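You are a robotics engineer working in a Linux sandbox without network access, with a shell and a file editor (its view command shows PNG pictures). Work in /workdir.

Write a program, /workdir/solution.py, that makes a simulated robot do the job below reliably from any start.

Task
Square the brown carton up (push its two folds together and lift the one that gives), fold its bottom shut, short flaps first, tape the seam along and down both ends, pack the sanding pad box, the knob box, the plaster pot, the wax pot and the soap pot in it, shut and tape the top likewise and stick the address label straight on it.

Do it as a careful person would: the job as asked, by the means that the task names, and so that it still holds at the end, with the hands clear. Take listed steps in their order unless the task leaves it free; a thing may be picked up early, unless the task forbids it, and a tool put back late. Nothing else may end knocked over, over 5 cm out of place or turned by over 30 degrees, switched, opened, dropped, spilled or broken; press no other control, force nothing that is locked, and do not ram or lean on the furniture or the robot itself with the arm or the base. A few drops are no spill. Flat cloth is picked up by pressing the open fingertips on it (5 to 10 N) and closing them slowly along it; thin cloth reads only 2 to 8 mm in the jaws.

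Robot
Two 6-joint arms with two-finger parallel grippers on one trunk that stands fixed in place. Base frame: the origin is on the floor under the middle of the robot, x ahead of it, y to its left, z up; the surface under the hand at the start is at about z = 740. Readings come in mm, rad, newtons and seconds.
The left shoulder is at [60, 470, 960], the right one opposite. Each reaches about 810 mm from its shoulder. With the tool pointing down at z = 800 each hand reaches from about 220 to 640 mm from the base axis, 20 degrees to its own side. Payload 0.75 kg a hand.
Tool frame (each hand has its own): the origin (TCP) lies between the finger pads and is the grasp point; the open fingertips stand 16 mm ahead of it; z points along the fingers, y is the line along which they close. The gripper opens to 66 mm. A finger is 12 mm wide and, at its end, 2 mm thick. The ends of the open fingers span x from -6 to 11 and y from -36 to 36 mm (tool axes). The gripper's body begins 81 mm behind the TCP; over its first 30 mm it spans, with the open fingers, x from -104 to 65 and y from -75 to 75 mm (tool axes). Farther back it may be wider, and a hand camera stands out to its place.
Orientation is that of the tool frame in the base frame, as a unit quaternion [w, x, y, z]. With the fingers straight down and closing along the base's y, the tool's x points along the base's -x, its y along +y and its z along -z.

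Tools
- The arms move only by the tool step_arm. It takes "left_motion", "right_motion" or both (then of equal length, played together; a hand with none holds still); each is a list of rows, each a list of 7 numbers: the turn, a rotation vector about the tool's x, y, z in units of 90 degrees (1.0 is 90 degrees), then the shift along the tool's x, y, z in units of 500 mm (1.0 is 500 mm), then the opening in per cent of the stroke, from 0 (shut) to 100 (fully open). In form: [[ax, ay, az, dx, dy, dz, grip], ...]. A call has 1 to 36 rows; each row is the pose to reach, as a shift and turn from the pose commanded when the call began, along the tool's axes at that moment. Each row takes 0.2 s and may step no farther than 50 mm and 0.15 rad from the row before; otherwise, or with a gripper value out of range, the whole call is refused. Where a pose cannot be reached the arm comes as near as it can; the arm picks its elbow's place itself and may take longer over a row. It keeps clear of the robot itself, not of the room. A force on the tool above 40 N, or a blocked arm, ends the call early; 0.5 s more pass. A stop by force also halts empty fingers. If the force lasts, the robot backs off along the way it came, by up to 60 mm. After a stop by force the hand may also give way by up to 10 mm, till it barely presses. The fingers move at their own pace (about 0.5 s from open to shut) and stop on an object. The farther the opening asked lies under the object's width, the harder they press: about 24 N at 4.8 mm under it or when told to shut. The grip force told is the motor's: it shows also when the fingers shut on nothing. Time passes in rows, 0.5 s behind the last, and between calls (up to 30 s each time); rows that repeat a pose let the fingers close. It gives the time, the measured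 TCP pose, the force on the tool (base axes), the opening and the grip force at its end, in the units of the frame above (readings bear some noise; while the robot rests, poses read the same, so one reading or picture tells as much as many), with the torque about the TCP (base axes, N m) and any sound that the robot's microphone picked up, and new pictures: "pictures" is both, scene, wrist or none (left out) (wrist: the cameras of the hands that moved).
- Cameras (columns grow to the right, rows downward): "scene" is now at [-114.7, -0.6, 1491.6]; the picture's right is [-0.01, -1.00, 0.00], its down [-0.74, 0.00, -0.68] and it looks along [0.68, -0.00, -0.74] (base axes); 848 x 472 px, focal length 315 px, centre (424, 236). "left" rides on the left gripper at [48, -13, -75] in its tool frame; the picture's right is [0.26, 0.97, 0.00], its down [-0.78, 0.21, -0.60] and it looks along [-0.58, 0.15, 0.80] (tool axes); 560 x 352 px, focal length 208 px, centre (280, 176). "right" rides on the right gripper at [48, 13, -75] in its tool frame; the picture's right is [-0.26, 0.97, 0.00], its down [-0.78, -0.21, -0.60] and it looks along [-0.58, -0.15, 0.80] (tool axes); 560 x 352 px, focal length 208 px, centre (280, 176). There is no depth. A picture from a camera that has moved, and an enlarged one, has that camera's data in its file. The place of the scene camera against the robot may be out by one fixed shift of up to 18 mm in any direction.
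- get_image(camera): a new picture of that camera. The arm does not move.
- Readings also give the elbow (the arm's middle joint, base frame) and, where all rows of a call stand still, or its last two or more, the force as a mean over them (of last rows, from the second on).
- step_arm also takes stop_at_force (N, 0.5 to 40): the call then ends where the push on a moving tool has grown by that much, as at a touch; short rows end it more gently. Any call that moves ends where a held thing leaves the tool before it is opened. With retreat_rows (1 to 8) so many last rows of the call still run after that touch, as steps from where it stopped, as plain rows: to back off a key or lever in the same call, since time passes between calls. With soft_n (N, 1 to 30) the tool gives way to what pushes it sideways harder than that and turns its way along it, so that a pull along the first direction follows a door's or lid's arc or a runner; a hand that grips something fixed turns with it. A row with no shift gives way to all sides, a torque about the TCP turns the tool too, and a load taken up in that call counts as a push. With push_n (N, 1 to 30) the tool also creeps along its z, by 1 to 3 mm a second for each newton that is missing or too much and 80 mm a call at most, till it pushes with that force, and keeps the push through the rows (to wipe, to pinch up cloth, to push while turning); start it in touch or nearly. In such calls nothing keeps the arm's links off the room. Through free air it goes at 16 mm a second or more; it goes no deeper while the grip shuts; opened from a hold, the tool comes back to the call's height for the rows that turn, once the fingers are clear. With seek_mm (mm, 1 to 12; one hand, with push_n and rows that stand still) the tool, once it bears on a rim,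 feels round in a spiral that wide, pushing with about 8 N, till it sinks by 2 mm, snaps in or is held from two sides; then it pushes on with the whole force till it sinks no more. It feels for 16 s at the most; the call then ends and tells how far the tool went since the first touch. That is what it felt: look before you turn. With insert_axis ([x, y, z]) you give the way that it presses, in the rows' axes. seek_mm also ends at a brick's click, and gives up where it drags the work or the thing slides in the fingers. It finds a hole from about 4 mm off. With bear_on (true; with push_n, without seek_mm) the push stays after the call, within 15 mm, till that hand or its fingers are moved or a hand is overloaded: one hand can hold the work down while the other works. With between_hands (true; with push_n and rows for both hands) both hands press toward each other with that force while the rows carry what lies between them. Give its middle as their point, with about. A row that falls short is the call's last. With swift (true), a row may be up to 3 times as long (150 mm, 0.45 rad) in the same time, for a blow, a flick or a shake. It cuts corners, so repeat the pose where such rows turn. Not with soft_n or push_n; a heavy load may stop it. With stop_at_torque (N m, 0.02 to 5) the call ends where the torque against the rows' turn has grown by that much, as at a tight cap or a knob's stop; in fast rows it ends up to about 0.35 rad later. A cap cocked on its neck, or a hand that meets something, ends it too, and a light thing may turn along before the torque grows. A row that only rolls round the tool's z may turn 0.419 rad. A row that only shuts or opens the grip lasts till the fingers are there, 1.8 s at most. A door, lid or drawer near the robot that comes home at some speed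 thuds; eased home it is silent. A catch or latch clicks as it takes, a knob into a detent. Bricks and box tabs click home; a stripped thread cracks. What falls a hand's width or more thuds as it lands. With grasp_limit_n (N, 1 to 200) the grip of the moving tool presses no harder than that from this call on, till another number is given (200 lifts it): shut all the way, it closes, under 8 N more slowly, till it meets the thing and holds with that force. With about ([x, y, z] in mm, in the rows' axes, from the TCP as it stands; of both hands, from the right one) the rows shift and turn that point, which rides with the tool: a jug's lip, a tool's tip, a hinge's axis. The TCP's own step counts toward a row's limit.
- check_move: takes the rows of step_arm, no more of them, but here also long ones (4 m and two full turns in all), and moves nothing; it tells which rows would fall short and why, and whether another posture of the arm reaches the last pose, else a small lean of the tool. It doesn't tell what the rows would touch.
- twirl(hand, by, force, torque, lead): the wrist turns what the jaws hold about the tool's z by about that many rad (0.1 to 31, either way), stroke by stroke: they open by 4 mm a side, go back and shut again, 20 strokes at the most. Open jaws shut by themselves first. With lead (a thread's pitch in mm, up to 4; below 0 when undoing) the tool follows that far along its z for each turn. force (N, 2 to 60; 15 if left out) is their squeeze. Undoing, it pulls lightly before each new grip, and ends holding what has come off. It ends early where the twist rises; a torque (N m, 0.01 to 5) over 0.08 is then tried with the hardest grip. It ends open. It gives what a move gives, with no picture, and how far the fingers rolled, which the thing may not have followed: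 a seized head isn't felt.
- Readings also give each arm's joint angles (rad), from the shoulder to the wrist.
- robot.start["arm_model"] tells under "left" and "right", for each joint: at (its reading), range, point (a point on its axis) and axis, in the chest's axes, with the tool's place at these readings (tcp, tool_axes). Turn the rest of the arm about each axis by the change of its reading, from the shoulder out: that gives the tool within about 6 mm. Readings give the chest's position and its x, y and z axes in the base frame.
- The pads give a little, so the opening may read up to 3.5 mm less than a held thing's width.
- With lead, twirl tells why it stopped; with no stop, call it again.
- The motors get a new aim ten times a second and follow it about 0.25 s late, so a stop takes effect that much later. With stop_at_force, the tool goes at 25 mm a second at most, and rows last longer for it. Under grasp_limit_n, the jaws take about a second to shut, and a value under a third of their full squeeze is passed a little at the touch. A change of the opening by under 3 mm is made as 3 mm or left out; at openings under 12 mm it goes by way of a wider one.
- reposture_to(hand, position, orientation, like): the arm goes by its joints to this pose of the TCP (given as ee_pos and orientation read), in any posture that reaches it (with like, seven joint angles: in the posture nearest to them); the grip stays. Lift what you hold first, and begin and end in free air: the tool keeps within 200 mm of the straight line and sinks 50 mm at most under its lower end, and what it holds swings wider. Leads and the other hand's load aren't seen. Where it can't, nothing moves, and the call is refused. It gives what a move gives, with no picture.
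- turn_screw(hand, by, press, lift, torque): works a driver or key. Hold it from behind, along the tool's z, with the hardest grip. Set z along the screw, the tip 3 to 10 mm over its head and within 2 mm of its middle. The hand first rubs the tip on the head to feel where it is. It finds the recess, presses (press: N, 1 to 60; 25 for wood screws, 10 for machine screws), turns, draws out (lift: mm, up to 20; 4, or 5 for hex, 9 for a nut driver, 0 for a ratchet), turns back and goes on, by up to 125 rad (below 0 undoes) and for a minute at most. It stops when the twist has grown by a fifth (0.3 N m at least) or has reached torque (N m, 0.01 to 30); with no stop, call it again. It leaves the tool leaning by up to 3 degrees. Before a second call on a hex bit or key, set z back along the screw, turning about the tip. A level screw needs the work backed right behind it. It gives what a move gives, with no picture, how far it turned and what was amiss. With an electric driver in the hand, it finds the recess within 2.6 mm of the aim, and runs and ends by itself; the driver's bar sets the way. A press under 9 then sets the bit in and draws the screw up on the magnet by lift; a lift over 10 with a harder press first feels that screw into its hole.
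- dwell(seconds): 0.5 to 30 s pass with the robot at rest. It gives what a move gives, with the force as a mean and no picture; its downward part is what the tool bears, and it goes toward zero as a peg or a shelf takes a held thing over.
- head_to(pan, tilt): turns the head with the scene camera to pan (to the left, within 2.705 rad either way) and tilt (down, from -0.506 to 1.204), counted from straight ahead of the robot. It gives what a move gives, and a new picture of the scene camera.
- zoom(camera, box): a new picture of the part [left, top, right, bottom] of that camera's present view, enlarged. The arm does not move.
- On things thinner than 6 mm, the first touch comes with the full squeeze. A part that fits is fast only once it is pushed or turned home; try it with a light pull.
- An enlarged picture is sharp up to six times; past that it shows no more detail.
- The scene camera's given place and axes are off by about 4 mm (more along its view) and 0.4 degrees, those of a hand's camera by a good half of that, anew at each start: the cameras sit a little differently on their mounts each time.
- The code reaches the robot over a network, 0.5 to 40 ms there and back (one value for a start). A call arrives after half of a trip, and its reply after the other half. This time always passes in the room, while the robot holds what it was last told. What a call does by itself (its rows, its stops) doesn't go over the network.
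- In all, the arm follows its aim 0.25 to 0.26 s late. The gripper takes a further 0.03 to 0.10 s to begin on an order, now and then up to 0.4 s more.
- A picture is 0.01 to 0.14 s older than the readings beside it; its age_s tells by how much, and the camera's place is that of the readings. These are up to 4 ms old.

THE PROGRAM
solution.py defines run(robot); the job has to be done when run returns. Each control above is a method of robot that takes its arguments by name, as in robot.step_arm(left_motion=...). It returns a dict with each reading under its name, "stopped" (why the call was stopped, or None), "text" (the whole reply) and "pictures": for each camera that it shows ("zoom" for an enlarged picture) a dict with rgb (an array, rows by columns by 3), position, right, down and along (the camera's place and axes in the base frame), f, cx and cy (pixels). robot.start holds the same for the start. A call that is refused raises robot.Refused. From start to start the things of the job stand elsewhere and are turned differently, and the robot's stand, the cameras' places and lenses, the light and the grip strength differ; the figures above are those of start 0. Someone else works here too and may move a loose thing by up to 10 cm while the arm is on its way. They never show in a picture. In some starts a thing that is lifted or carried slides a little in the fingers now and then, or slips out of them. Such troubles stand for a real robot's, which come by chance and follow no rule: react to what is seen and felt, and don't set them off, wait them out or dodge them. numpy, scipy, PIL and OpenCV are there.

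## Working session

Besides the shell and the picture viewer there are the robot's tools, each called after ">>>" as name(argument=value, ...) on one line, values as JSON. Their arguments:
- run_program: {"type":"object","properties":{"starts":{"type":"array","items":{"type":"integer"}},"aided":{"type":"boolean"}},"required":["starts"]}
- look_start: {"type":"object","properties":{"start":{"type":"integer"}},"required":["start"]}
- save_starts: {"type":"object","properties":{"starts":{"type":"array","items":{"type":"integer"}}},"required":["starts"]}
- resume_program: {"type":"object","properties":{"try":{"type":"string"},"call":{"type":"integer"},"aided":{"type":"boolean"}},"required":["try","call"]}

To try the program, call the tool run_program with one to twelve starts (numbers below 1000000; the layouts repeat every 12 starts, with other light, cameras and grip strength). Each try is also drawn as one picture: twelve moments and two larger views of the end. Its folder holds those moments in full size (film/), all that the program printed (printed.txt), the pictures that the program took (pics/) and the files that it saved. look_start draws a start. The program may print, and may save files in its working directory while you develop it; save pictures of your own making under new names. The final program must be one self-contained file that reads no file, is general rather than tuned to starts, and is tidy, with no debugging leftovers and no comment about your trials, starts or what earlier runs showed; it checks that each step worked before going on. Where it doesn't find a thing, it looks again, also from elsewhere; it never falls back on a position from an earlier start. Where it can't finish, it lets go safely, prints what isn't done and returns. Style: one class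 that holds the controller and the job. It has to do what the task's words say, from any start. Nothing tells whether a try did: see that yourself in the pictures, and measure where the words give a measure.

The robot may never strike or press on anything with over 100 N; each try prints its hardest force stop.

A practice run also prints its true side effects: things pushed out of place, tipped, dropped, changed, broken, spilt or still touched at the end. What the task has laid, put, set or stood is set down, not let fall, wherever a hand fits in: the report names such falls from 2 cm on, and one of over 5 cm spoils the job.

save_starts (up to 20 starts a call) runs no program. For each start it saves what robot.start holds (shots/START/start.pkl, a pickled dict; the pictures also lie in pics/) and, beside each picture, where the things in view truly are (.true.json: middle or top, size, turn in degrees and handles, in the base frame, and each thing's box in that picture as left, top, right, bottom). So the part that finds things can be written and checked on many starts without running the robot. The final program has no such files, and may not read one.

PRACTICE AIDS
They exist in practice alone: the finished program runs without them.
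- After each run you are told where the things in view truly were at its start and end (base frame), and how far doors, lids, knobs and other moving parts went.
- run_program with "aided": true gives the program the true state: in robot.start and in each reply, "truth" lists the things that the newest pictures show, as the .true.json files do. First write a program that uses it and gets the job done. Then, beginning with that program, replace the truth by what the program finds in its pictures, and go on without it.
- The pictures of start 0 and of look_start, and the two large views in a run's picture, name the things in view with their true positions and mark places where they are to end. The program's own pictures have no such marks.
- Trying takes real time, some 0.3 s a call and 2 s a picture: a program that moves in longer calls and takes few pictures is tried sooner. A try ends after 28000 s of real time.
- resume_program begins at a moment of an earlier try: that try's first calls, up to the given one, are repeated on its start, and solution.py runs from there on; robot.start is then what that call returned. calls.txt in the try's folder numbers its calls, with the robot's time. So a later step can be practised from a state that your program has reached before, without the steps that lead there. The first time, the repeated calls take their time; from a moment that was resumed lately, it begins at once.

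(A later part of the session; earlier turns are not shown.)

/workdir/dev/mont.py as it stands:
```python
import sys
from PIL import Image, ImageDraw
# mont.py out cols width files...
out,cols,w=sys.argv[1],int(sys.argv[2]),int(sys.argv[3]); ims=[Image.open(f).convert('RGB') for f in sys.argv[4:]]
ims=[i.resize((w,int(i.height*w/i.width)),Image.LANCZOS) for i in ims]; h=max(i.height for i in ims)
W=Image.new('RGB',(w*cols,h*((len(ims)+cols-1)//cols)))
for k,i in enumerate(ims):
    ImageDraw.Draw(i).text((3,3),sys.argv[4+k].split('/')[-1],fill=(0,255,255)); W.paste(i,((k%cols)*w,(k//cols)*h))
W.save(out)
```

```bash
cd /workdir && cat src/55_fold.py
```

```text
    # ---------------------------------------------------------------- turning the carton over

    @staticmethod
    def pinch(centre, height, azimuth, roll=90, depth=28, grip=0.0, dips=(0, -25)):
        """Both hands on the ends of two short flaps, which reach to 131 mm from this middle of the carton."""
        R = turn(Z, azimuth) @ turn(X, -roll)
        return {hand: tip_at(vec(*centre, TABLE + height) + R @ vec(-SIDE[hand] * 121.75, depth - 131, 0),
                             R @ frame(heading(90, dip), x=-Z), grip) for hand, dip in zip(HANDS, dips)}

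    def take_short_flaps(self, ways):
        self.move(**ways)
        if min(map(self.width, HANDS)) < 1:
            raise Trouble('the short flaps are not between the fingers')

    def roll_up(self):
        """Take the lying sleeve by its short bottom flaps, stand it bottom up and turn it to the work place."""
        self.see_sleeve()
        start, azimuth, lying, middle = self.carton.p[:2], azimuth_of(self.carton.R[:, 0]), vec(440, -10), vec(385, -15)
        approach = [self.pinch(start, height, azimuth, 0, depth, 80, (42, 42))
                    for height, depth in ((230, -30), (135, -20), (88.5, 28))]
        rolling = [self.pinch(lying + f * (middle - lying), 88.5 * np.cos(f * np.pi / 2) + 135 * np.sin(f * np.pi / 2)
                              + 36 * np.sqrt(f * (1 - f)), -90, 90 * f, dips=(20, 20)) for f in np.linspace(0, 1, 7)]
        self.enter(**self.per_hand(approach + rolling), grip=80)
        self.move(**approach[1])
        self.settle(*HANDS, within=2.5)
        self.check_carton_unmoved()
        self.move(**approach[2], step=15)
        self.take_short_flaps(dict.fromkeys(HANDS, Way(grip=0.0)))
        self.move(**self.pinch(lying, 88.5, -90, 0, dips=(42, 42)), step=8, swing=2)
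        self.carton = standing_at(*lying, -90)
        self.move(Way(grip=45.0), Way(grip=45.0))
        self.move(**self.pinch(lying, 88.5, -90, 0, grip=45.0, dips=(20, 20)))
        self.take_short_flaps(rolling[0])
        self.move(**self.per_hand(rolling[1:-1]), step=20, swing=5)
        self.move(**rolling[-1], step=8, swing=3)
        self.move(Way(grip=45.0), Way(grip=45.0))
        self.carton = standing_at(*middle + (5, 0), -89)
        self.move(**self.pinch(self.carton.p[:2], 135, -89, grip=45.0))
        self.carry_round(BOTTOM_UP)

    def stand_up(self):
        if self.resemblance(BOTTOM_UP, OPEN) < 0.4:
            self.roll_up()
            if self.resemblance(BOTTOM_UP, OPEN) < 0.4:
                raise Trouble('the carton does not stand on its top flaps')

    def carry_round(self, base):
        """Shut the fingers on the upright short flaps and set the carton down at its work place."""
        start, goal, height = vec(*self.carton.p[:2], azimuth_of(self.carton.R[:, 0])), OPEN_PLACE[base], base + 52.5
        places = [*np.linspace(start, goal, 5), goal]
        path = [self.pinch(place[:2], height + up, place[2]) for place, up in zip(places, (12, 12, 12, 12, 12, -1))]
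        self.take_short_flaps(self.pinch(start[:2], height, start[2]))
        self.move(**self.per_hand(path[:-1]), step=20, swing=5)
        self.carton = standing_at(*goal)
        self.move(**path[-1], step=5)
        self.move(Way(grip=60.0), Way(grip=60.0))
        self.move(**self.pinch(goal[:2], height, goal[2], depth=-50, grip=60.0), step=20)
        self.park()

    def lift_into_place(self, base):
        """Take the open carton by its short flaps and carry it to its work place."""
        above = [self.pinch(self.carton.p[:2], base + 52.5, azimuth_of(self.carton.R[:, 0]), depth=depth, grip=100.0)
                 for depth in (-50, -18, 28)]
        self.enter(**self.per_hand(above), grip=100.0)
        self.move(**above[1])
        self.settle(*HANDS, within=2.5)
        self.check_carton_unmoved()
        self.move(**above[2], step=15)
        self.carry_round(base)

    @staticmethod
    def corners(carton, height, force=0.0, out=0.0, dip=34, top=-Z, askew=0.0):
        """The open fingers round two opposite upright edges of the carton; top is where the tools' x points."""
        diagonal = carton.R @ DIAGONAL
        return {hand: tip_at(carton.p + height * Z + SIDE[hand] * (120 + out) * diagonal,
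                             carton.R @ frame(heading(48 + askew - 90 * SIDE[hand], dip), x=top), 100.0,
                             -SIDE[hand] * force * diagonal) for hand in HANDS}

    def slide_into_place(self, base):
        """Take two corners of the carton in the open fingers and slide it to its work place."""
        start, goal, height = self.carton, standing_at(*SHUT_PLACE), max(82, base + 40)
        stages = ((290, 62), (height, 50), (height, 12))
        for askew in range(0, -21, -4):   # no more than the wrists need
            approach = [self.corners(start, up, 0, out, askew=askew) for up, out in stages]
            if all(ease(hand, path) > 0.02 for hand, path in self.per_hand(approach).items()):
                break
        leave = [self.corners(goal, up, 0, out) for up, out in ((height, 0), (height + 4, 45), (290, 62))]
        self.enter(**self.per_hand(approach + leave), grip=100.0)
        self.move(**self.per_hand(approach[:2]))
        self.move(**approach[2], step=15)
        self.settle(*HANDS, within=2.5)
        self.move(**self.per_hand([self.corners(start, height, force, askew=askew) for force in (0, 4)]), step=4)
        self.move(**self.corners(goal, height, 4), step=8, swing=3)
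        self.carton = goal
        self.move(**self.per_hand(leave[:2]), step=12)
        self.move(**leave[2])
        self.park()

    def put_in_place(self, base, state=OPEN):
        """Look at the carton, and bring it to its work place unless it stands there."""
        place, leeway, bring = ((OPEN_PLACE[base], (12, 4), self.lift_into_place) if state is OPEN
                                else (SHUT_PLACE, (15, 3), self.slide_into_place))
        for slack in (1, 1, 1.5, 2):
            carton = self.see_carton(base, state)
            off = vec(np.linalg.norm(carton.p[:2] - place[:2]), abs(azimuth_of(carton.R[:, 0]) - place[2]))
            if (off / slack < leeway).all():
                return carton
            bring(base)
        raise Trouble('the carton does not come to its work place')

    def roll_over(self):
        """Take two opposite corners of the carton in the open fingers and roll it over about that diagonal."""
        middle, low, high = standing_at(410, -15, 102 - azimuth_of(DIAGONAL)), 82, 106

        def corners(carton, height, f=0.0, force=6.0, out=0.0):
            return self.corners(Way(carton.p, carton.R @ turn(DIAGONAL, -180 * f)), height, force, out, 34 - 68 * f, Z)

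        start = self.put_in_place(BOTTOM_UP, SHUT)
        approach = [corners(start, height, 0, 0, out) for height, out in ((290, 62), (high, 50), (high, 12))]
        rolling = [corners(start, high + 25)]
        rolling += [corners(middle, np.interp(f, [0, 0.2, 0.6, 1], [175, 218, 218, 115]), f)
                    for f in np.linspace(0, 1, 13)]
        leave = [corners(middle, height, 1, force, out) for height, force, out in (
            (low + 1, 6, 0), (low + 2, 0, 0), (low + 5, 0, 45), (200, 0, 65), (290, 0, 40))]
        self.enter(**self.per_hand(approach + rolling + leave), grip=100.0)
        self.move(**self.per_hand(approach[:2]))
        self.move(**approach[2], step=15)
        self.settle(*HANDS, within=2.5)
        self.check_carton_unmoved()
        self.move(**self.per_hand([corners(start, high, 0, force) for force in (0, 3, 6)]), step=4)
        self.move(**self.per_hand(rolling), step=14)
        self.carton = Way(middle.p, middle.R @ turn(Z, 2 * azimuth_of(DIAGONAL)))
        self.move(**leave[0], step=6)
        self.move(**self.per_hand(leave[1:3]), step=12)
        self.move(**self.per_hand(leave[3:]))
        self.park()

    def taped_side_up(self):
        carton = self.see_carton(BOTTOM_UP, SHUT)
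        view = self.look_at(carton.p + (BOTTOM_UP + WALL) * Z, (290, 290, 0))
        return self.tape_seen(view, carton, self.seam(BOTTOM_UP)).mean() > 0.6

    def turn_over(self):
        if self.taped_side_up():
            self.roll_over()
        if self.taped_side_up() or self.resemblance(UPRIGHT, OPEN) < 0.42:
            raise Trouble('the carton does not stand on its bottom')

    # ---------------------------------------------------------------- folding the flaps

    @staticmethod
    def fork(rim, hand, tip, roll, gap, dip=36, finger=-1, push=(0, 0, 0), splay=0, flap=-1):
        """The open fingers astride the near (-1) or far (1) long flap, pointing in from the hand's own end.

        tip is where the inner (-1) or outer (1) finger ends: so far in from the end, in from the hinge of the
        long flap and above it; push is along the same axes. A roll lifts the outer finger over the inner one.
        """
        axes, sense = np.c_[SIDE[hand] * rim.R[:, 0], -flap * rim.R[:, 1], Z], SIDE[hand] * flap
        R = frame(heading(azimuth_of(axes[:, 0]) + SIDE[hand] * splay, dip), x=-Z) @ turn(Z, sense * roll)
        return tip_at(rim.p + axes @ (tip - vec(120, 85, 0)), R, gap / 0.66, axes @ push,
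                      vec(2, sense * finger * gap / 2, 16))

    @staticmethod
    def on_flap(rim, flap, along, pointing, angle, radius, force=0.0):
        """The shut fingers on the outside of the near (-1) or far (1) long flap, so far from its hinge."""
        out, down = heading(-90 * flap, angle - 90), heading(-90 * flap, angle)
        return tip_at(rim.p + rim.R @ (vec(along, 85 * flap, 0) + radius * out - 5 * down),
                      rim.R @ frame(heading(*pointing), x=-Z), 0.0, force * rim.R @ down)

    def spread_long_flaps(self, rim):
        """Bend the long flaps outwards a little, so that the corners of the short ones pass between them."""
        path = [{hand: self.fork(rim, hand, (120, inside, up), 0, 36, 48, flap=SIDE[hand]) for hand in HANDS}
                for inside, up in ((16, 135), (16, 68), (0, 68), (-20, 66), (0, 68), (12, 68), (12, 135))]
        self.enter(**self.per_hand(path), grip=55.0)
        self.check_carton_unmoved()
        self.move(**path[1], step=20)
        self.settle(*HANDS, within=2.5)
        self.move(**self.per_hand(path[2:4]), step=6)
        self.move(**self.per_hand(path[4:]), step=12)

    @staticmethod
    def rim_of(carton, base):
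        """The middle between the hinges of the upper flaps."""
        return Way(carton.p + (base + WALL - 0.5) * Z, carton.R)

    def fold_short_flaps(self, base):
        """Fold the short flaps in, and bend the near long one over them so far that it keeps them down."""
        rim = self.rim_of(self.put_in_place(base), base)
        deep, end = (38, 22) if base else (34, 24)
        # A firm press keeps a short flap's corner from jamming the long one; over the boxes it has to be light.
        presses = {'left': (-3, 14), 'right': (-3, 14) if base else (0, 9)}

        def both(*arguments, **options):
            return {hand: self.fork(rim, hand, *arguments, **options) for hand in HANDS}

        def short(angle, radius, roll, force=0.0):
            c, s = np.cos(np.radians(angle)), np.sin(np.radians(angle))
            return both((radius * s - 7 * c, 47, radius * c + 9 * s - 4), roll, 66, push=(force * c, 0, -force * s),
                        splay=np.interp(angle, [-15, 60], [8, 0]))

        def pressing(inside, roll=30, gap=66):
            return {hand: self.fork(rim, hand, (inside, 47, level), roll, gap, push=(0, 0, -force))
                    for hand, (level, force) in presses.items()}

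        shorts = [short(-8, 135, 5), short(-12, 62, 10), short(0, 62, 10), short(30, 58, 12, 3), short(60, 50, 18, 4),
                  short(85, 42, 25, 6), pressing(deep)]
        # The inner fingers step back to the ends; there the right outer one can roll the long flap far over them.
        step_back = [both((deep - 2, 47, 12), 30, 66), both((end, 47, 9), 30, 66), pressing(end)]
        over = [pressing(end, *stage)['right'] for stage in ((50,), (65,), (80,), (92,), (92, 46), (92, 18))]
        back = [self.fork(rim, 'right', (end + 2, 47, 6), *stage) for stage in ((92, 34), (92, 66), (70, 66), (50, 66))]
        leave = self.per_hand([both(tip, roll, 66, splay=splay) for tip, roll, splay in (
            ((end - 6, 48, 5), 30, 0), ((-26, 52, 26), 25, 0), ((-28, 60, 125), 10, 8))])
        self.spread_long_flaps(rim)
        self.move(**self.per_hand(shorts[:2]))
        self.settle(*HANDS, within=2.5)
        self.move(**self.per_hand(shorts[2:]), step=10)
        self.move(**self.per_hand(step_back), step=4)
        self.move(right=over[:-1], swing=4, ramp=True)
        self.move(left=leave['left'][:2], step=8)
        self.move(right=over[-1], step=2, ramp=True)
        self.wait(15)
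        self.move(right=back, step=5, swing=5, ramp=True)
        self.move(right=leave['right'][:2], step=8)
        self.move(**{hand: path[2] for hand, path in leave.items()}, step=20)
        self.shift(vec(-30, 70, 20), vec(-30, -70, 20))
        self.park()
        self.see_carton(base, AJAR)
        if self.resemblance(base, AJAR, 12) < self.resemblance(base, OPEN, 12):
            raise Trouble('the short flaps are not down')

    def gap_seen(self, rim):
        """Whether the hole between the short flaps shows on either side of the seam."""
        view = self.look_at(rim.p, (290, 290, 0))
        points = np.array([list(product(alongs, (-26, -20, -14, 14, 20, 26), [3]))
                           for alongs in ((16, 22, 28), (50, 60, 70))]) @ rim.R.T + rim.p
        middle, beside = np.log(sample(cv2.blur(view.rgb[..., 0], (3, 3)), project(view, points)) + 20.0)
        return (np.abs(middle - np.median(beside)) > 0.24).mean() > 0.25

    def shut_long_flaps(self, base):
        """Hold the near flap down, push the far one after it, and keep both down with the left hand."""
        rim = self.rim_of(self.put_in_place(base, AJAR), base)
        near = [self.on_flap(rim, -1, -24, (120, 45), angle, 62, force)
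                for angle, force in ((-3, 0), (25, 0), (45, 2), (60, 4), (75, 6), (90, 9))]
        far = [self.on_flap(rim, 1, -58, (-38, 57), *stage) for stage in (
            (-16, 64, 0), (-3, 64, 0), (10, 62, 4), (25, 58, 5), (40, 52, 5), (55, 48, 5), (70, 50, 6), (90, 55, 9))]
        astride = [self.fork(rim, 'left', (62, 59, up), roll, gap, dip, 1, (0, 0, -force), 4, 1)
                   for up, roll, gap, dip, force in ((3, -12, 0, 60, 9), (3, -12, 52, 56, 9), (4, 0, 52, 42, 12),
                                                     (1, 0, 52, 42, 13))]
        above = [way._replace(p=way.p + 70 * Z) for way in (far[0], near[0])]
        self.enter(above[:1] + far + astride, above[1:] + near, grip=0.0)
        self.move(far[0], near[0], step=20)
        self.settle(*HANDS, within=2.5)
        self.check_carton_unmoved()
        self.move(far[1], near[1:], step=6)
        self.move(left=far[2:5], step=4)
        self.move(left=far[5:], step=4)
        self.move(left=astride[0], swing=5)
        self.move(left=astride[1], step=4, ramp=True)
        self.move(astride[2:], Way(push=-4 * Z), swing=4)
        self.move(right=Way(self.arms['right'].way.p + rim.R @ vec(15, -50, 70), push=0 * Z), step=15)
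        self.shift(right=vec(-20, -100, 50))
        self.park('right')
        rim = self.rim_of(self.see_carton(base, SHUT, None, 45), base)
        along, aside, up = (self.point('left') - rim.p) @ rim.R
        if abs(along + 58) > 20 or abs(aside) > 20 or not -3 < up < 13 or self.gap_seen(rim):
            raise Trouble('the long flaps are not shut')
```

```bash
cd /workdir && cat src/70_pack.py src/90_run.py
```

```text
    # ---------------------------------------------------------------- packing

    @staticmethod
    def carry(start, end):
        """A way from over the goods to over the carton, which rises above the flaps first."""
        spin = from_rotvec(rotvec(end.R @ start.R.T) / 4)
        return [Way(vec(*(0.75 * start.p + 0.25 * end.p)[:2], end.p[2]), spin @ start.R), end]

    def plan_packing(self, good, standing, carton):
        """The way points that take a good, from the side where the hand has most room, and set it in its place."""
        pose, lift, up = standing[good], max(14, good.size[2] - 21) * Z, TABLE + WALL + FLAP
        others = [(other, standing[other]) for other in standing if other != good]
        target = carton.p + carton.R @ good.place + lift
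        R = carton.R @ frame(heading(good.yaw, 90 - good.lean), x=-heading(good.yaw))
        clear = up + 6 - ((hand_outline(0) - FINGERTIP) @ R.T)[48:, 2].min()
        inside = [tip_at(vec(*target[:2], up + 22) + lift - 20 * carton.R[:, 0], turn(carton.R[:, 1], -14) @ R),
                  tip_at(vec(*target[:2], clear), R), tip_at(target + 9 * Z, R), tip_at(target, R)]
        options, sides = [], range(0, 360, 15 if good.round else 180 if good.size[0] > 60 else 90)
        for side, more in product(sides, (0, 8) if good.round else (0, -8, -14)):
            azimuth = azimuth_of(pose.R[:, 0]) + side
            R = frame(heading(azimuth, 90 - good.lean - more), x=-heading(azimuth))
            grasp = tip_at(pose.p + lift, R)
            before = Way(grasp.p - 70 * R[:, 2], R)
            swept = np.concatenate([p + hand_outline(66) @ R.T for p in np.linspace(before.p, grasp.p, 6)])
            path = [Way(before.p + 80 * Z, R), before, grasp, Way(grasp.p + 120 * Z, R)]
            margin = ease('left', path + self.carry(path[3], inside[0]) + inside)
            if margin > 0:
                width = good.size[0 if side % 180 else 1]
                merit = min(room_round(others, swept), 20) + 40 * min(margin, 0.3) - 1.5 * abs(more)
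                options.append((merit, width, more, path))
        if not options:
            raise Trouble(f'the {good.name} is out of reach')
        _, width, more, path = max(options, key=lambda option: option[0])
        sunk = good.size[0] / 2 * np.sin(np.radians(abs(more))) * Z
        return width, path, inside[:2] + [Way(way.p + sunk / 2, way.R) for way in inside[2:]]

    def set_back(self, path):
        """Stand the good in the left hand where it was taken from."""
        self.enter(left=path)
        self.move(left=Way(path[1].p + 10 * Z, path[1].R), step=15)
        self.settle('left')
        self.move(left=path[1], step=3)
        self.move(left=Way(grip=100.0))
        self.unload('left')
        self.move(left=path[2:])

    def lower_into_carton(self, over, low):
        """Lower the held good almost to its place; where it meets another, try a little to the side. Tell how far."""
        for aside in (0 * X, -9 * X, 9 * Y, -9 * Y) @ self.carton.R.T:
            self.move(left=Way(over.p + aside, over.R), step=20)
            self.move(left=Way(low.p + aside, low.R), step=12)
            if self.pose('left')[0][2] < low.p[2] + 12:
                self.settle('left')
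                return aside
        raise Trouble('there is no room in the carton')

    def pack(self, good):
        """Take a good from where it stands and set it down in the carton."""
        if good in self.packed:
            return
        carton = self.put_in_place(UPRIGHT)
        standing = self.see_goods(GOODS[GOODS.index(good):])
        standing[good], _ = self.fit_good(self.look_at(standing[good].p + 30 * Z, (160, 160, 80)), good,
                                          standing[good], 35)
        width, (above, before, grasp, high), inside = self.plan_packing(good, standing, carton)
        self.enter(left=[above], grip=100.0)
        self.move(left=before)
        self.settle('left')
        views = self.look_from('left'), self.look_at(standing[good].p + 30 * Z, (160, 160, 80))
        if max(self.fit_good(view, good, standing[good], 5, 3)[1] for view in views) < 0.25:
            raise Trouble(f'the {good.name} is no longer where it was seen')
        self.move(left=grasp, step=15)
        self.settle('left')
        self.move(left=Way(grip=0.0))
        if abs(self.width('left') - width) > 8:
            raise Trouble(f'the {good.name} is not between the fingers')
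        self.load('left', lambda: self.set_back([high, grasp, before, above]))
        self.move(left=[high] + self.carry(high, inside[0]))
        self.move(left=inside[1], step=20)
        self.settle('left')
        self.check_carton_unmoved()
        aside = self.lower_into_carton(*inside[1:3])
        self.move(left=Way(inside[3].p + aside), step=3)
        if not self.holds('left'):
            raise Trouble(f'the {good.name} has slipped out of the fingers')
        self.move(left=Way(grip=min(100.0, (width + 9) / 0.66)))
        self.unload('left')
        self.packed.add(good)
        self.move(left=Way(inside[1].p + aside), step=15)
        self.move(left=inside[0])
        self.park('left')

    # ---------------------------------------------------------------- labelling

    @staticmethod
    def label_hold(label, shift, grip, back=0.0, dip=12, tilt=0):
        """The right hand on the corner of a label's free end, coming in from the side."""
        along = heading(75, dip)
        return tip_at(label.p + label.R @ (vec(-47, -22, 0) + shift - back * along),
                      label.R @ turn(Y, -tilt) @ frame(along, y=Z), grip)

    def take_label(self):
        """Pinch the end of the label that stands out from the feeder, and draw it off."""
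        label = self.see_label(Way(vec(420, -470, TABLE + 75), np.eye(3)), 200)
        path = [self.label_hold(label, up * Z, 50.0, back) for up, back in ((110, 60), (0, 45), (0, 0))]
        off = [self.label_hold(label, shift, 0.0)
               for shift in ((0, 0, 0), (-8, 0, 5), (-20, 0, 20), (-28, 0, 50), (-30, 0, 100), (0, 0, 170))]

        def put_back():
            self.swing_to(right=OUTSTRETCHED)
            self.enter(right=off[::-1])
            self.move(right=off[::-1], step=6)
            self.move(right=path[::-1], step=10)
            self.unload('right')

        self.enter(right=path, grip=50.0)
        self.move(right=path[1])
        self.settle('right')
        self.move(right=path[2], step=10)
        self.settle('right')
        if not self.find_label(self.look_at(label.p, (200, 200, 0)), label, 5):
            raise Trouble('the label is no longer where it was seen')
        self.move(right=off[0])
        self.load('right', put_back)
        self.move(right=off[1:], step=6)
        if self.find_label(self.look_at(label.p, (200, 200, 0)), label, 5):
            self.unload('right')
            raise Trouble('the label is still on its feeder')

    @staticmethod
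    def press_on(label, along, across, up=0.0, force=0.0):
        """The shut left fingers on a point of the label."""
        R = label.R @ frame(heading(-25, 55), y=-heading(-25))
        return tip_at(label.p + label.R @ vec(along, across, up), R, 0.0, -force * Z)

    def dabs(self, label, points):
        """A way that presses on these points of the label, one after the other."""
        return [self.press_on(label, *point, up, force)
                for point in points for up, force in ((9, 0), (0, 0), (0, 4), (0, 4), (9, 0))]

    def lay_label(self):
        """Hold the label over the near long flap, along the seam; stick its head down, let go and stick its foot."""
        if self.labelled:
            return
        carton = self.put_in_place(UPRIGHT, SHUT)
        aim = place = Way(carton.p + carton.R @ LABEL_PLACE, carton.R)

        def hold(up, grip=0.0, back=0.0, dip=10, tilt=0):
            return self.label_hold(aim, (1, 7, up), grip, back, dip, tilt)

        self.take_label()
        self.swing_to(right=OUTSTRETCHED)
        self.enter(right=[hold(120, dip=4, tilt=10), hold(8)])
        self.move(right=hold(40, dip=4, tilt=10))
        self.settle('right')
        self.check_carton_unmoved()
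        for _ in range(3):
            self.move(right=[hold(18, dip=6, tilt=6), hold(8)], step=4)
            self.settle('right')
            seen = self.see_label(place, 30, LABEL_HEAD, None)
            askew = place.R @ seen.R.T
            if np.linalg.norm(seen.p - place.p) < 8 and abs(azimuth_of(askew[:, 0])) < 2:
                break
            aim = Way(place.p + askew @ (aim.p - seen.p), askew @ aim.R)
        head = self.dabs(seen, ((0, 22), (16, 22), (32, 22), (48, 22), (40, 0), (24, 0), (8, 0), (-8, 8)))
        self.enter(left=[self.press_on(seen, 0, 22, 110), self.press_on(seen, 48, 22)], grip=0.0)
        self.move(left=self.press_on(seen, 0, 22, 12))
        self.settle('left')
        self.unload('right')
        self.labelled = True
        self.move(left=head[:-1], step=10)
        self.move(right=hold(13, 20.0), ramp=True, step=2)
        self.move(right=hold(13, 20.0, 28, 14), step=5)
        self.move(left=head[-1])
        for point in ((-22, 16), (-36, 20), (-50, 22)):
            self.move(left=self.dabs(seen, [point]), step=21)
        self.move(left=self.press_on(seen, -20, 60, 110), step=20)
        self.park('left')
        self.move(right=hold(120, 20.0, 28, 20))
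        self.park('right')

    def see_label_on_carton(self):
        carton = self.put_in_place(UPRIGHT, SHUT)
        return self.see_label(Way(carton.p + carton.R @ LABEL_PLACE, carton.R), 30)

    def press_label(self):
        """Press the label on all over, from its head to its foot."""
        label = self.see_label_on_carton()
        points = [(48 - 16 * row, across * (-1) ** row) for row in range(7) for across in (30, 10, -10, -30)]
        self.enter(left=[self.press_on(label, 48, 30, up) for up in (110, 0)], grip=0.0)
        self.move(left=self.press_on(label, 48, 30, 12))
        self.settle('left')
        self.check_carton_unmoved()
        self.move(left=self.dabs(label, points), step=21)
        self.shift(left=110 * Z)
        self.park('left')
        label = self.see_label_on_carton()
        if abs(azimuth_of(self.carton.R.T @ label.R[:, 0])) > 8:
            print('The label is not straight.')

    # ---------------------------------------------------------------- the job

    def withdraw(self):
        """Ease off, set down what is held, and take both hands out of the way."""
        for hand in HANDS:
            self.adopt_pose(hand, stopped=False)
            if not self.holds(hand):
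                self.unload(hand)
        with suppress(Trouble, self.robot.Refused):
            self.move(**{hand: Way(grip=arm.grip if arm.set_down else max(arm.grip, 50.0))
                         for hand, arm in self.arms.items()}, grasp_limit_n=200)
        for hand in HANDS:
            p, R = self.pose(hand)
            back = p - 25 * R[:, 2] + 10 * Z
            with suppress(Trouble, self.robot.Refused):
                self.move(**{hand: [Way(back), Way(vec(*back[:2], max(back[2], TABLE + 350)))]}, step=15)
        for hand, arm in self.arms.items():
            with suppress(Trouble, self.robot.Refused):
                if arm.set_down:
                    arm.set_down()
                self.park(hand)

    def attempt(self, name, step, *arguments):
        """Do a step, up to five times; tell whether it worked."""
        for _ in range(5):
            try:
                step(*arguments)
                return True
            except (Trouble, self.robot.Refused) as trouble:
                print(f'Trying to {name}: {trouble}.')
                self.withdraw()
        return False

    def work(self):
        """Do the job step by step, and tell what is not done."""
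        steps = [('calibrate the cameras', self.calibrate),
                 ('square the carton up', self.square_up),
                 ('stand the carton bottom up', self.stand_up),
                 ('fold the short bottom flaps', self.fold_short_flaps, BOTTOM_UP),
                 ('shut and tape the bottom', self.seal, BOTTOM_UP),
                 ('turn the carton over', self.turn_over),
                 *((f'pack the {good.name}', self.pack, good) for good in GOODS),
                 ('fold the short top flaps', self.fold_short_flaps, UPRIGHT),
                 ('shut and tape the top', self.seal, UPRIGHT),
                 ('lay the label on the carton', self.lay_label),
                 ('press the label on', self.press_label)]
        for done, step in enumerate(steps):
            if not self.attempt(*step):
                print('Not done:', ', '.join(name for name, *_ in steps[done:]))
                return


def run(robot):
    Packer(robot).work()
```

View /workdir/runs/079_start112/film.png

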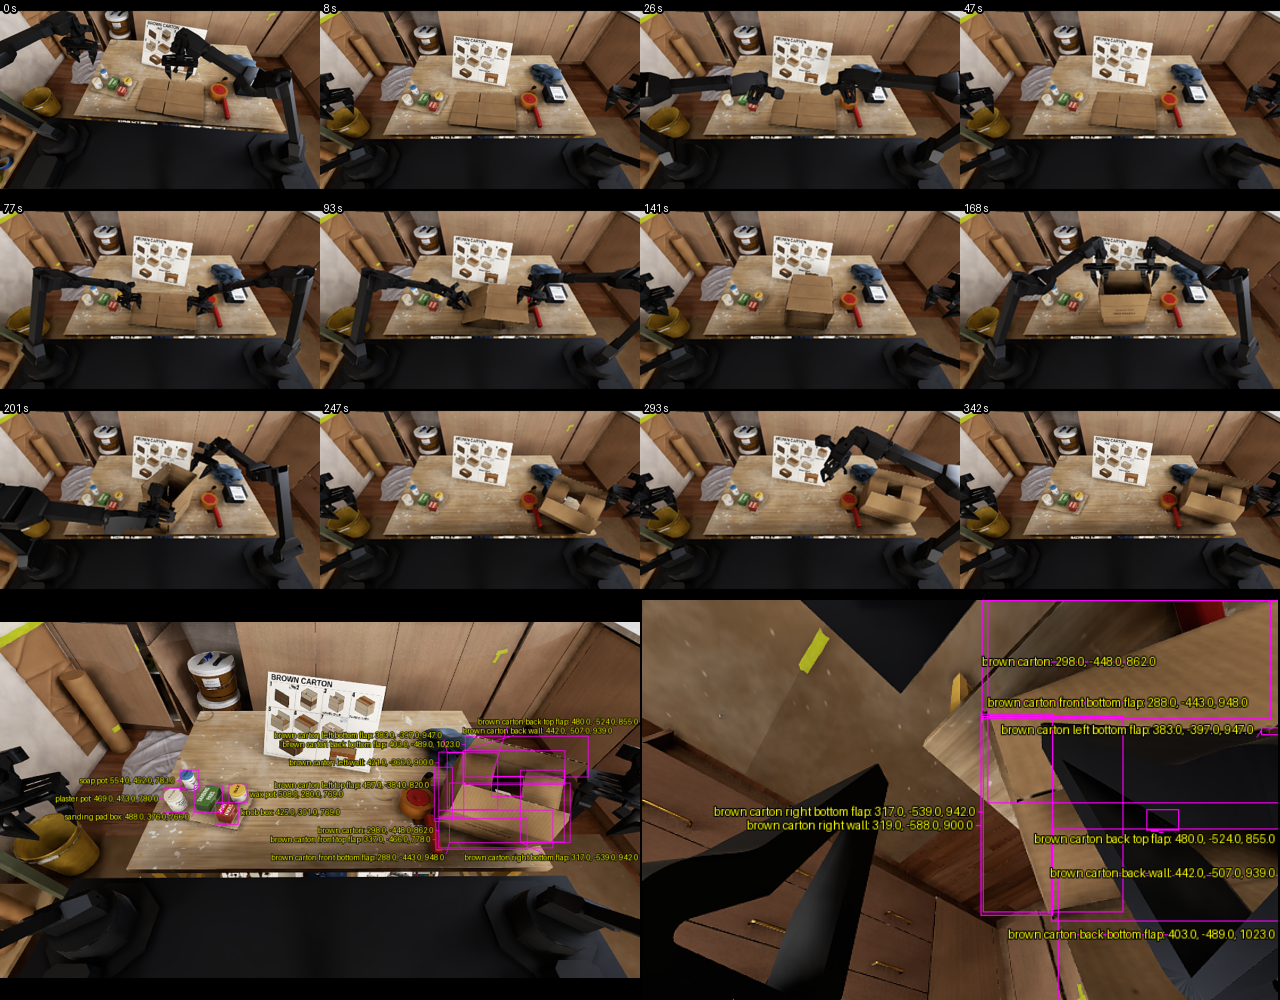

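View /workdir/runs/079_start114/film.png

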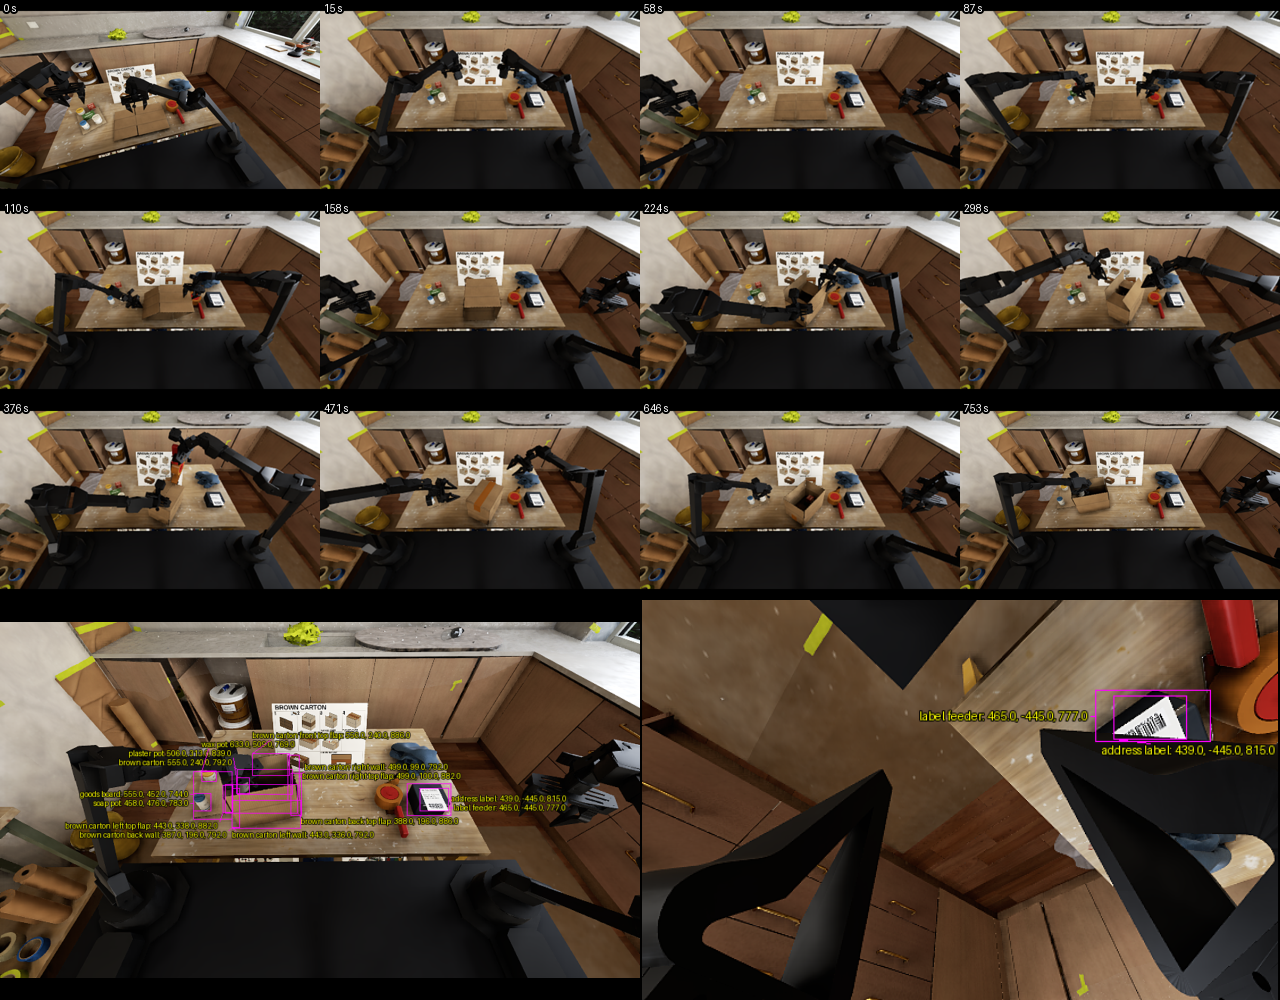

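```bash
cd /workdir && ls runs/079_start112/pics/*.png | xargs -n1 basename | tr '\n' ' '; echo; ls runs/079_start114/pics/*.png | xargs -n1 basename | tr '\n' ' '; echo; ls runs/079_start113 runs/079_start113/film; sed -n 85,122p runs/079_start112/calls.txt | tr '\n' ';'; cat src/20_control.py
```

```text
000_left.png 000_right.png 000_scene.png 003_scene.png 005_scene.png 006_zoom.png 007_zoom.png 008_zoom.png 009_zoom.png 010_zoom.png 014_left.png 015_right.png 019_left.png 020_right.png 023_left.png 024_right.png 028_left.png 029_right.png 033_left.png 034_right.png 038_left.png 039_right.png 042_left.png 043_right.png 046_zoom.png 048_zoom.png 049_zoom.png 056_zoom.png 090_zoom.png 091_zoom.png 092_zoom.png 098_zoom.png 118_zoom.png 119_zoom.png 122_zoom.png 146_zoom.png 149_right.png 157_zoom.png 161_right.png 168_zoom.png 172_right.png 179_zoom.png 183_right.png 190_zoom.png 194_right.png 
000_left.png 000_right.png 000_scene.png 003_scene.png 005_scene.png 006_zoom.png 007_zoom.png 008_zoom.png 009_zoom.png 010_zoom.png 014_left.png 015_right.png 019_left.png 020_right.png 023_left.png 024_right.png 028_left.png 029_right.png 033_left.png 034_right.png 038_left.png 039_right.png 042_left.png 043_right.png 046_zoom.png 048_zoom.png 049_zoom.png 053_zoom.png 062_zoom.png 068_zoom.png 102_zoom.png 103_zoom.png 104_zoom.png 110_zoom.png 130_zoom.png 131_zoom.png 133_zoom.png 157_zoom.png 158_zoom.png 159_zoom.png 160_zoom.png 171_zoom.png 175_zoom.png 186_zoom.png 187_zoom.png 188_zoom.png 193_right.png 205_zoom.png 208_zoom.png 215_zoom.png 250_zoom.png 251_zoom.png 254_right.png 256_zoom.png 257_zoom.png 258_zoom.png 265_zoom.png 274_zoom.png 275_zoom.png 276_zoom.png 277_zoom.png 282_zoom.png 290_zoom.png 291_zoom.png 292_zoom.png 300_left.png 301_zoom.png 307_zoom.png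 319_zoom.png 320_zoom.png 321_zoom.png 328_left.png 329_zoom.png 341_zoom.png 342_zoom.png 343_zoom.png 350_left.png 351_zoom.png 361_zoom.png 372_zoom.png 373_zoom.png 374_zoom.png 381_left.png 382_zoom.png 397_zoom.png 400_right.png 409_zoom.png 412_right.png 420_zoom.png 423_right.png 432_zoom.png 435_right.png 
runs/079_start113:
calls.txt
film
film.png
pics
printed.txt
solution.py

runs/079_start113/film:
00_0s.png
01_26s.png
02_75s.png
03_117s.png
04_189s.png
05_279s.png
06_358s.png
07_504s.png
08_693s.png
09_868s.png
10_1019s.png
11_1178s.png
85 161.2 s step_arm;86 162.2 s step_arm;87 165.9 s step_arm;88 167.5 s step_arm;89 168.4 s step_arm;90 170.3 s step_arm;91 171.6 s step_arm;92 174.8 s step_arm;93 175.9 s step_arm;94 176.8 s step_arm;95 178.2 s step_arm;96 183.3 s step_arm;97 183.3 s zoom;98 183.8 s zoom;99 190.0 s step_arm;100 190.1 s zoom;101 191.9 s step_arm;102 192.7 s step_arm;103 193.5 s step_arm;104 194.2 s step_arm;105 196.1 s step_arm;106 198.4 s step_arm;107 201.2 s step_arm;108 201.9 s step_arm;109 204.8 s step_arm;110 207.5 s step_arm;111 212.0 s step_arm;112 214.3 s step_arm;113 216.2 s step_arm;114 231.7 s dwell;115 235.6 s step_arm;116 238.2 s step_arm;117 239.7 s step_arm;118 240.8 s step_arm;119 246.5 s step_arm;120 246.6 s zoom;121 254.4 s step_arm;122 255.9 s dwell;class Packer:
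    """The controller of both arms, the robot's sight and the job."""

    def __init__(self, robot):
        self.robot = robot
        self.reading = robot.start
        self.scene_error = np.zeros(6)
        self.carton = None        # where the carton was last seen or put
        self.looks = None         # its shape when it was last seen
        self.gun = None           # where the gun belongs, while it is away from there
        self.held = GUN_IN_HAND   # how it hangs in the fingers
        self.strips = 0           # how many strips of tape lie on the upper seam
        self.rips = 0             # how often the tape has been heard to come off its roll
        self.packed = set()       # the goods that stand in the carton
        self.labelled = False     # whether the label sticks to the carton
        self.arms = {}
        for hand in HANDS:
            self.arms[hand] = SimpleNamespace(offset=np.zeros(6), mount=np.zeros(6), grip=100.0)
            self.unload(hand)
            self.adopt_pose(hand)

    # ---------------------------------------------------------------- arm control

    def call(self, control, **arguments):
        reply = getattr(self.robot, control)(**arguments)
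        if 'left_ee_pos' in reply:
            self.reading = reply
            self.rips += len(re.findall(r'\brip\b', reply['text']))
        return reply

    def read_pose(self, hand):
        w, x, y, z = self.reading[hand + '_orientation']
        return vec(*self.reading[hand + '_ee_pos']), Rotation.from_quat([x, y, z, w]).as_matrix()

    def read_joints(self, hand):
        return np.delete(vec(*self.reading[hand + '_joint angles']), 2)

    def joints(self, hand):
        """The true joint angles."""
        return self.read_joints(hand) + self.arms[hand].offset

    def pose(self, hand):
        """The true pose of the tool."""
        p, R = self.read_pose(hand)
        (p0, R0), (p1, R1) = forward(hand, self.read_joints(hand)), forward(hand, self.joints(hand))
        return p + p1 - p0, R1 @ R0.T @ R

    def point(self, hand, point=FINGERTIP):
        p, R = self.pose(hand)
        return p + R @ point

    def width(self, hand):
        return self.reading[hand + '_grip_width']

    def load(self, hand, set_down):
        """Note that the hand holds something, and how it gets rid of it."""
        self.arms[hand].set_down, self.arms[hand].held_width = set_down, self.width(hand)

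    def unload(self, hand):
        arm = self.arms[hand]
        arm.set_down, arm.held_width, arm.weight, arm.contact = None, 0.0, 0.0, np.zeros(3)

    def holds(self, hand):
        return self.arms[hand].set_down and self.width(hand) > self.arms[hand].held_width - 12

    def adopt_pose(self, hand, stopped=True):
        """Go on from the measured pose; after a stop the robot, too, takes it as the commanded one."""
        arm = self.arms[hand]
        if stopped:
            arm.command = self.read_pose(hand)
        arm.way = Way(*self.pose(hand), arm.grip, np.zeros(3))
        arm.q = inverse(hand, arm.way.p, arm.way.R)
        arm.trend, arm.bias = np.zeros((2, 6))

    def command_for(self, hand, way):
        """The command that brings the soft, rubbing joints to a way point with its force."""
        arm = self.arms[hand]
        way = lean_into_reach(hand, way, arm.contact)
        q = inverse(hand, way.p, way.R)
        arm.trend = np.clip(arm.trend + (q - arm.q) / 0.002, -1, 1)
        arm.q, arm.way, arm.grip = q, way, way.grip
        q = q - arm.offset + arm.bias + DEAD_BAND * arm.trend
        if way.push.any() or arm.weight:
            q = q + jacobian(hand, arm.q, arm.contact).T @ (way.push + arm.weight * Z) / STIFFNESS
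        (p0, R0), (p, R) = arm.command, forward(hand, q)
        spin = rotvec(R0.T @ R)
        share = 1 / max(1, np.linalg.norm(p - p0) / 49, np.linalg.norm(spin) / 0.148)   # what one row may step
        arm.command = p0 + share * (p - p0), R0 @ from_rotvec(share * spin)
        return arm.command

    def rows_through(self, paths, step, swing, ramp):
        """Way points for the hands, cut into rows that run together."""
        rows = {hand: [self.arms[hand].way] for hand in paths}
        for i in range(max(map(len, paths.values()))):
            legs, count = {}, 1
            for hand, path in paths.items():
                old = rows[hand][-1]
                new = Way(*(o if n is None else n for o, n in zip(old, path[min(i, len(path) - 1)])))
                legs[hand] = old, new, rotvec(old.R.T @ new.R)
                need = (np.linalg.norm(new.p - old.p) / step, np.degrees(np.linalg.norm(legs[hand][2])) / swing,
                        np.linalg.norm(new.push - old.push) / 6)
                count = max(count, int(np.ceil(max(need) - 1e-6)))
            for hand, (old, new, spin) in legs.items():
                for f in np.arange(1, count + 1) / count:
                    rows[hand].append(Way(old.p + f * (new.p - old.p), old.R @ from_rotvec(f * spin),
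                                          old.grip + f * (new.grip - old.grip) if ramp else new.grip,
                                          old.push + f * (new.push - old.push)))
        return {hand: path[1:] for hand, path in rows.items()}

    def motion(self, hand, ways):
        """Way points as the rows of step_arm."""
        p0, R0 = self.arms[hand].command
        commands = [(*self.command_for(hand, way), way.grip) for way in ways]
        return [np.r_[rotvec(R0.T @ R) / (np.pi / 2), (p - p0) @ R0 / 500, grip].tolist() for p, R, grip in commands]

    def play(self, rows, options):
        """One call of step_arm; where it cannot be made, the arms keep their old aims."""
        before = {hand: dict(vars(self.arms[hand])) for hand in rows}
        try:
            motions = {hand + '_motion': self.motion(hand, ways[:36]) for hand, ways in rows.items()}
            return self.call('step_arm', **motions, **options)
        except (Trouble, self.robot.Refused):
            for hand, state in before.items():
                vars(self.arms[hand]).update(state)
            raise

    def move(self, left=None, right=None, step=30.0, swing=6.5, ramp=False, **options):
        """Move through way points in straight lines."""
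        paths = {hand: [path] if isinstance(path, Way) else path
                 for hand, path in zip(HANDS, (left, right)) if path is not None}
        rows = self.rows_through(paths, step, swing, ramp)
        while count := min(map(len, rows.values())):
            reply, done = self.play(rows, options), 36
            lost = re.search(r'row (\d+) \((\w+) hand\): the held thing left', reply['stopped'] or '')
            if lost and self.arms[lost[2]].grip > 0:   # only a flap has left the open fingers
                rows = {hand: rows.get(hand, count * [arm.way]) for hand, arm in self.arms.items()}
                done = max(int(lost[1]) - 2, 0)
                for hand, arm in self.arms.items():
                    arm.command = self.read_pose(hand)
            elif reply['stopped'] or 'out of reach' in reply['text']:
                if lost:
                    self.unload(lost[2])
                for hand in HANDS if reply['stopped'] else rows:
                    self.adopt_pose(hand)
                raise Stopped(reply['stopped'] or 'an arm fell short')
            rows = {hand: ways[done:] for hand, ways in rows.items()}

    def shift(self, left=None, right=None, **options):
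        ways = {hand: Way(self.arms[hand].way.p + by) for hand, by in zip(HANDS, (left, right)) if by is not None}
        self.move(**ways, **options)

    def settle(self, *hands, within=1.5):
        """Close the loop on the measured joints until the hands stand where they are wanted."""
        for _ in range(3):
            ways = {}
            for hand in hands:
                arm, (p, R) = self.arms[hand], self.pose(hand)
                if np.linalg.norm(p - arm.way.p) < within and np.linalg.norm(rotvec(R.T @ arm.way.R)) < 0.02:
                    continue
                if np.linalg.norm(p - arm.way.p) > 20:
                    raise Trouble(f'something is in the way of the {hand} hand')
                error = np.clip(arm.q - inverse(hand, p, R), -0.03, 0.03)
                large = np.abs(error) > vec(1.2, 1.2, 1.5, 8, 3, 8) / 1000
                reverses = large & (np.sign(error) * arm.trend < 0.9)
                arm.bias = np.clip(arm.bias + large * np.where(reverses, 0.6, 0.9) * error, -0.04, 0.04)
                arm.trend = np.where(reverses, 0.8 * np.sign(error), arm.trend)
                ways[hand] = arm.way
            if not ways:
                return
            self.move(**ways)

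    def swing_to(self, left=None, right=None, grip=None):
        """Move the joints straight to these angles."""
        goals = {hand: q for hand, q in zip(HANDS, (left, right)) if q is not None}
        count = 1
        for hand, q in goals.items():
            poses = [forward(hand, c) for c in np.linspace(self.arms[hand].q, q, 21)]
            for (p0, R0), (p1, R1) in zip(poses, poses[1:]):
                need = max(np.linalg.norm(p1 - p0) / 36, np.linalg.norm(rotvec(R0.T @ R1)) / 0.12)
                count = max(count, int(np.ceil(20 * need)), int(np.abs(q - self.arms[hand].q).max() / 0.15))
        paths = {hand: [Way(*forward(hand, c), grip, np.zeros(3))
                        for c in np.linspace(self.arms[hand].q, q, count + 1)[1:]] for hand, q in goals.items()}
        self.move(**paths, step=40, swing=7.5)

    def enter(self, left=None, right=None, grip=None):
        """Swing the hands to the start of their paths, after checking that they can follow them."""
        paths = {hand: path for hand, path in zip(HANDS, (left, right)) if path is not None}
        if any(ease(hand, path) < 0 for hand, path in paths.items()):
            raise Trouble('the work lies out of reach')
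        self.swing_to(**{hand: inverse(hand, *lean_into_reach(hand, path[0])[:2]) for hand, path in paths.items()},
                      grip=grip)

    def park(self, *hands):
        for hand in hands or HANDS:
            self.arms[hand].bias = np.zeros(6)
        self.swing_to(**{hand: PARKED for hand in hands or HANDS})

    @staticmethod
    def per_hand(stages):
        """A list of way points for both hands, as one path for each hand."""
        return {hand: [stage[hand] for stage in stages] for hand in stages[0]}

    def touch(self, hand, by, force=9.0):
        """Creep on until something is touched; tell whether it was."""
        try:
            self.shift(**{hand: by}, step=3, stop_at_force=force)
        except Stopped:
            return True
        return False

    def wait(self, seconds):
        self.call('dwell', seconds=seconds)
```

```bash
cd /workdir && P=runs/079_start114/pics; python dev/mont.py tmp/m114.png 4 380 $P/319_zoom.png $P/329_zoom.png $P/341_zoom.png $P/342_zoom.png $P/343_zoom.png $P/350_left.png $P/361_zoom.png $P/372_zoom.png $P/373_zoom.png $P/381_left.png $P/382_zoom.png $P/397_zoom.png; sed -n 255,350p runs/079_start114/calls.txt | awk '{printf "%s:%s:%s ", $1,$2,substr($4,1,4)}'; echo
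F=""; for s in 113 115 116 117 118 119 120 121 122 123; do F="$F $(ls runs/079_start$s/pics/*_zoom.png | tail -2 | head -1)"; done; python dev/mont.py tmp/mend.png 5 310 $F; echo $F
```

```text
255:530.8:step 256:531.5:step 257:532.2:step 258:532.9:step 259:534.5:dwel 260:534.5:get_ 261:534.5:zoom 262:536.1:step 263:537.5:step 264:543.7:step 265:545.0:step 266:545.9:step 267:545.9:zoom 268:547.3:step 269:550.1:step 270:550.8:step 271:551.5:step 272:552.3:step 273:553.4:step 274:555.2:step 275:557.5:step 276:558.7:step 277:565.5:step 278:565.5:zoom 279:566.0:zoom 280:566.9:zoom 281:570.5:step 282:571.7:step 283:572.4:step 284:573.1:step 285:573.9:step 286:575.4:dwel 287:575.4:get_ 288:575.4:zoom 289:577.0:step 290:577.8:step 291:578.5:step 292:579.9:step 293:581.7:step 294:582.6:step 295:585.9:step 296:587.6:step 297:591.6:step 298:592.7:step 299:592.7:zoom 300:593.2:zoom 301:594.2:zoom 302:597.8:step 303:599.0:step 304:599.7:step 305:600.4:step 306:601.1:step 307:602.7:dwel 308:602.7:get_ 309:602.7:zoom 310:604.3:step 311:605.0:step 312:606.5:step 313:611.6:step 314:612.9:step 315:613.7:step 316:614.4:step 317:615.1:step 318:615.1:zoom 319:616.3:step 320:618.3:step 321:619.0:step 322:619.7:step 323:620.5:step 324:621.6:step 325:622.9:step 326:624.9:step 327:626.0:step 328:632.7:step 329:632.7:zoom 330:633.2:zoom 331:633.7:zoom 332:637.8:step 333:639.2:step 334:639.9:step 335:640.6:step 336:641.4:step 337:642.9:dwel 338:642.9:get_ 339:642.9:zoom 340:644.5:step 341:645.2:step 342:646.0:step 343:646.7:step 344:648.1:step 345:651.9:step 346:653.4:step 347:654.1:step 348:654.9:step 349:656.6:step 350:659.1:step 
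runs/079_start113/pics/651_zoom.png runs/079_start115/pics/639_zoom.png runs/079_start116/pics/650_zoom.png runs/079_start117/pics/622_zoom.png runs/079_start118/pics/661_zoom.png runs/079_start119/pics/675_zoom.png runs/079_start120/pics/679_zoom.png runs/079_start121/pics/634_zoom.png runs/079_start122/pics/986_zoom.png runs/079_start123/pics/639_zoom.png
```

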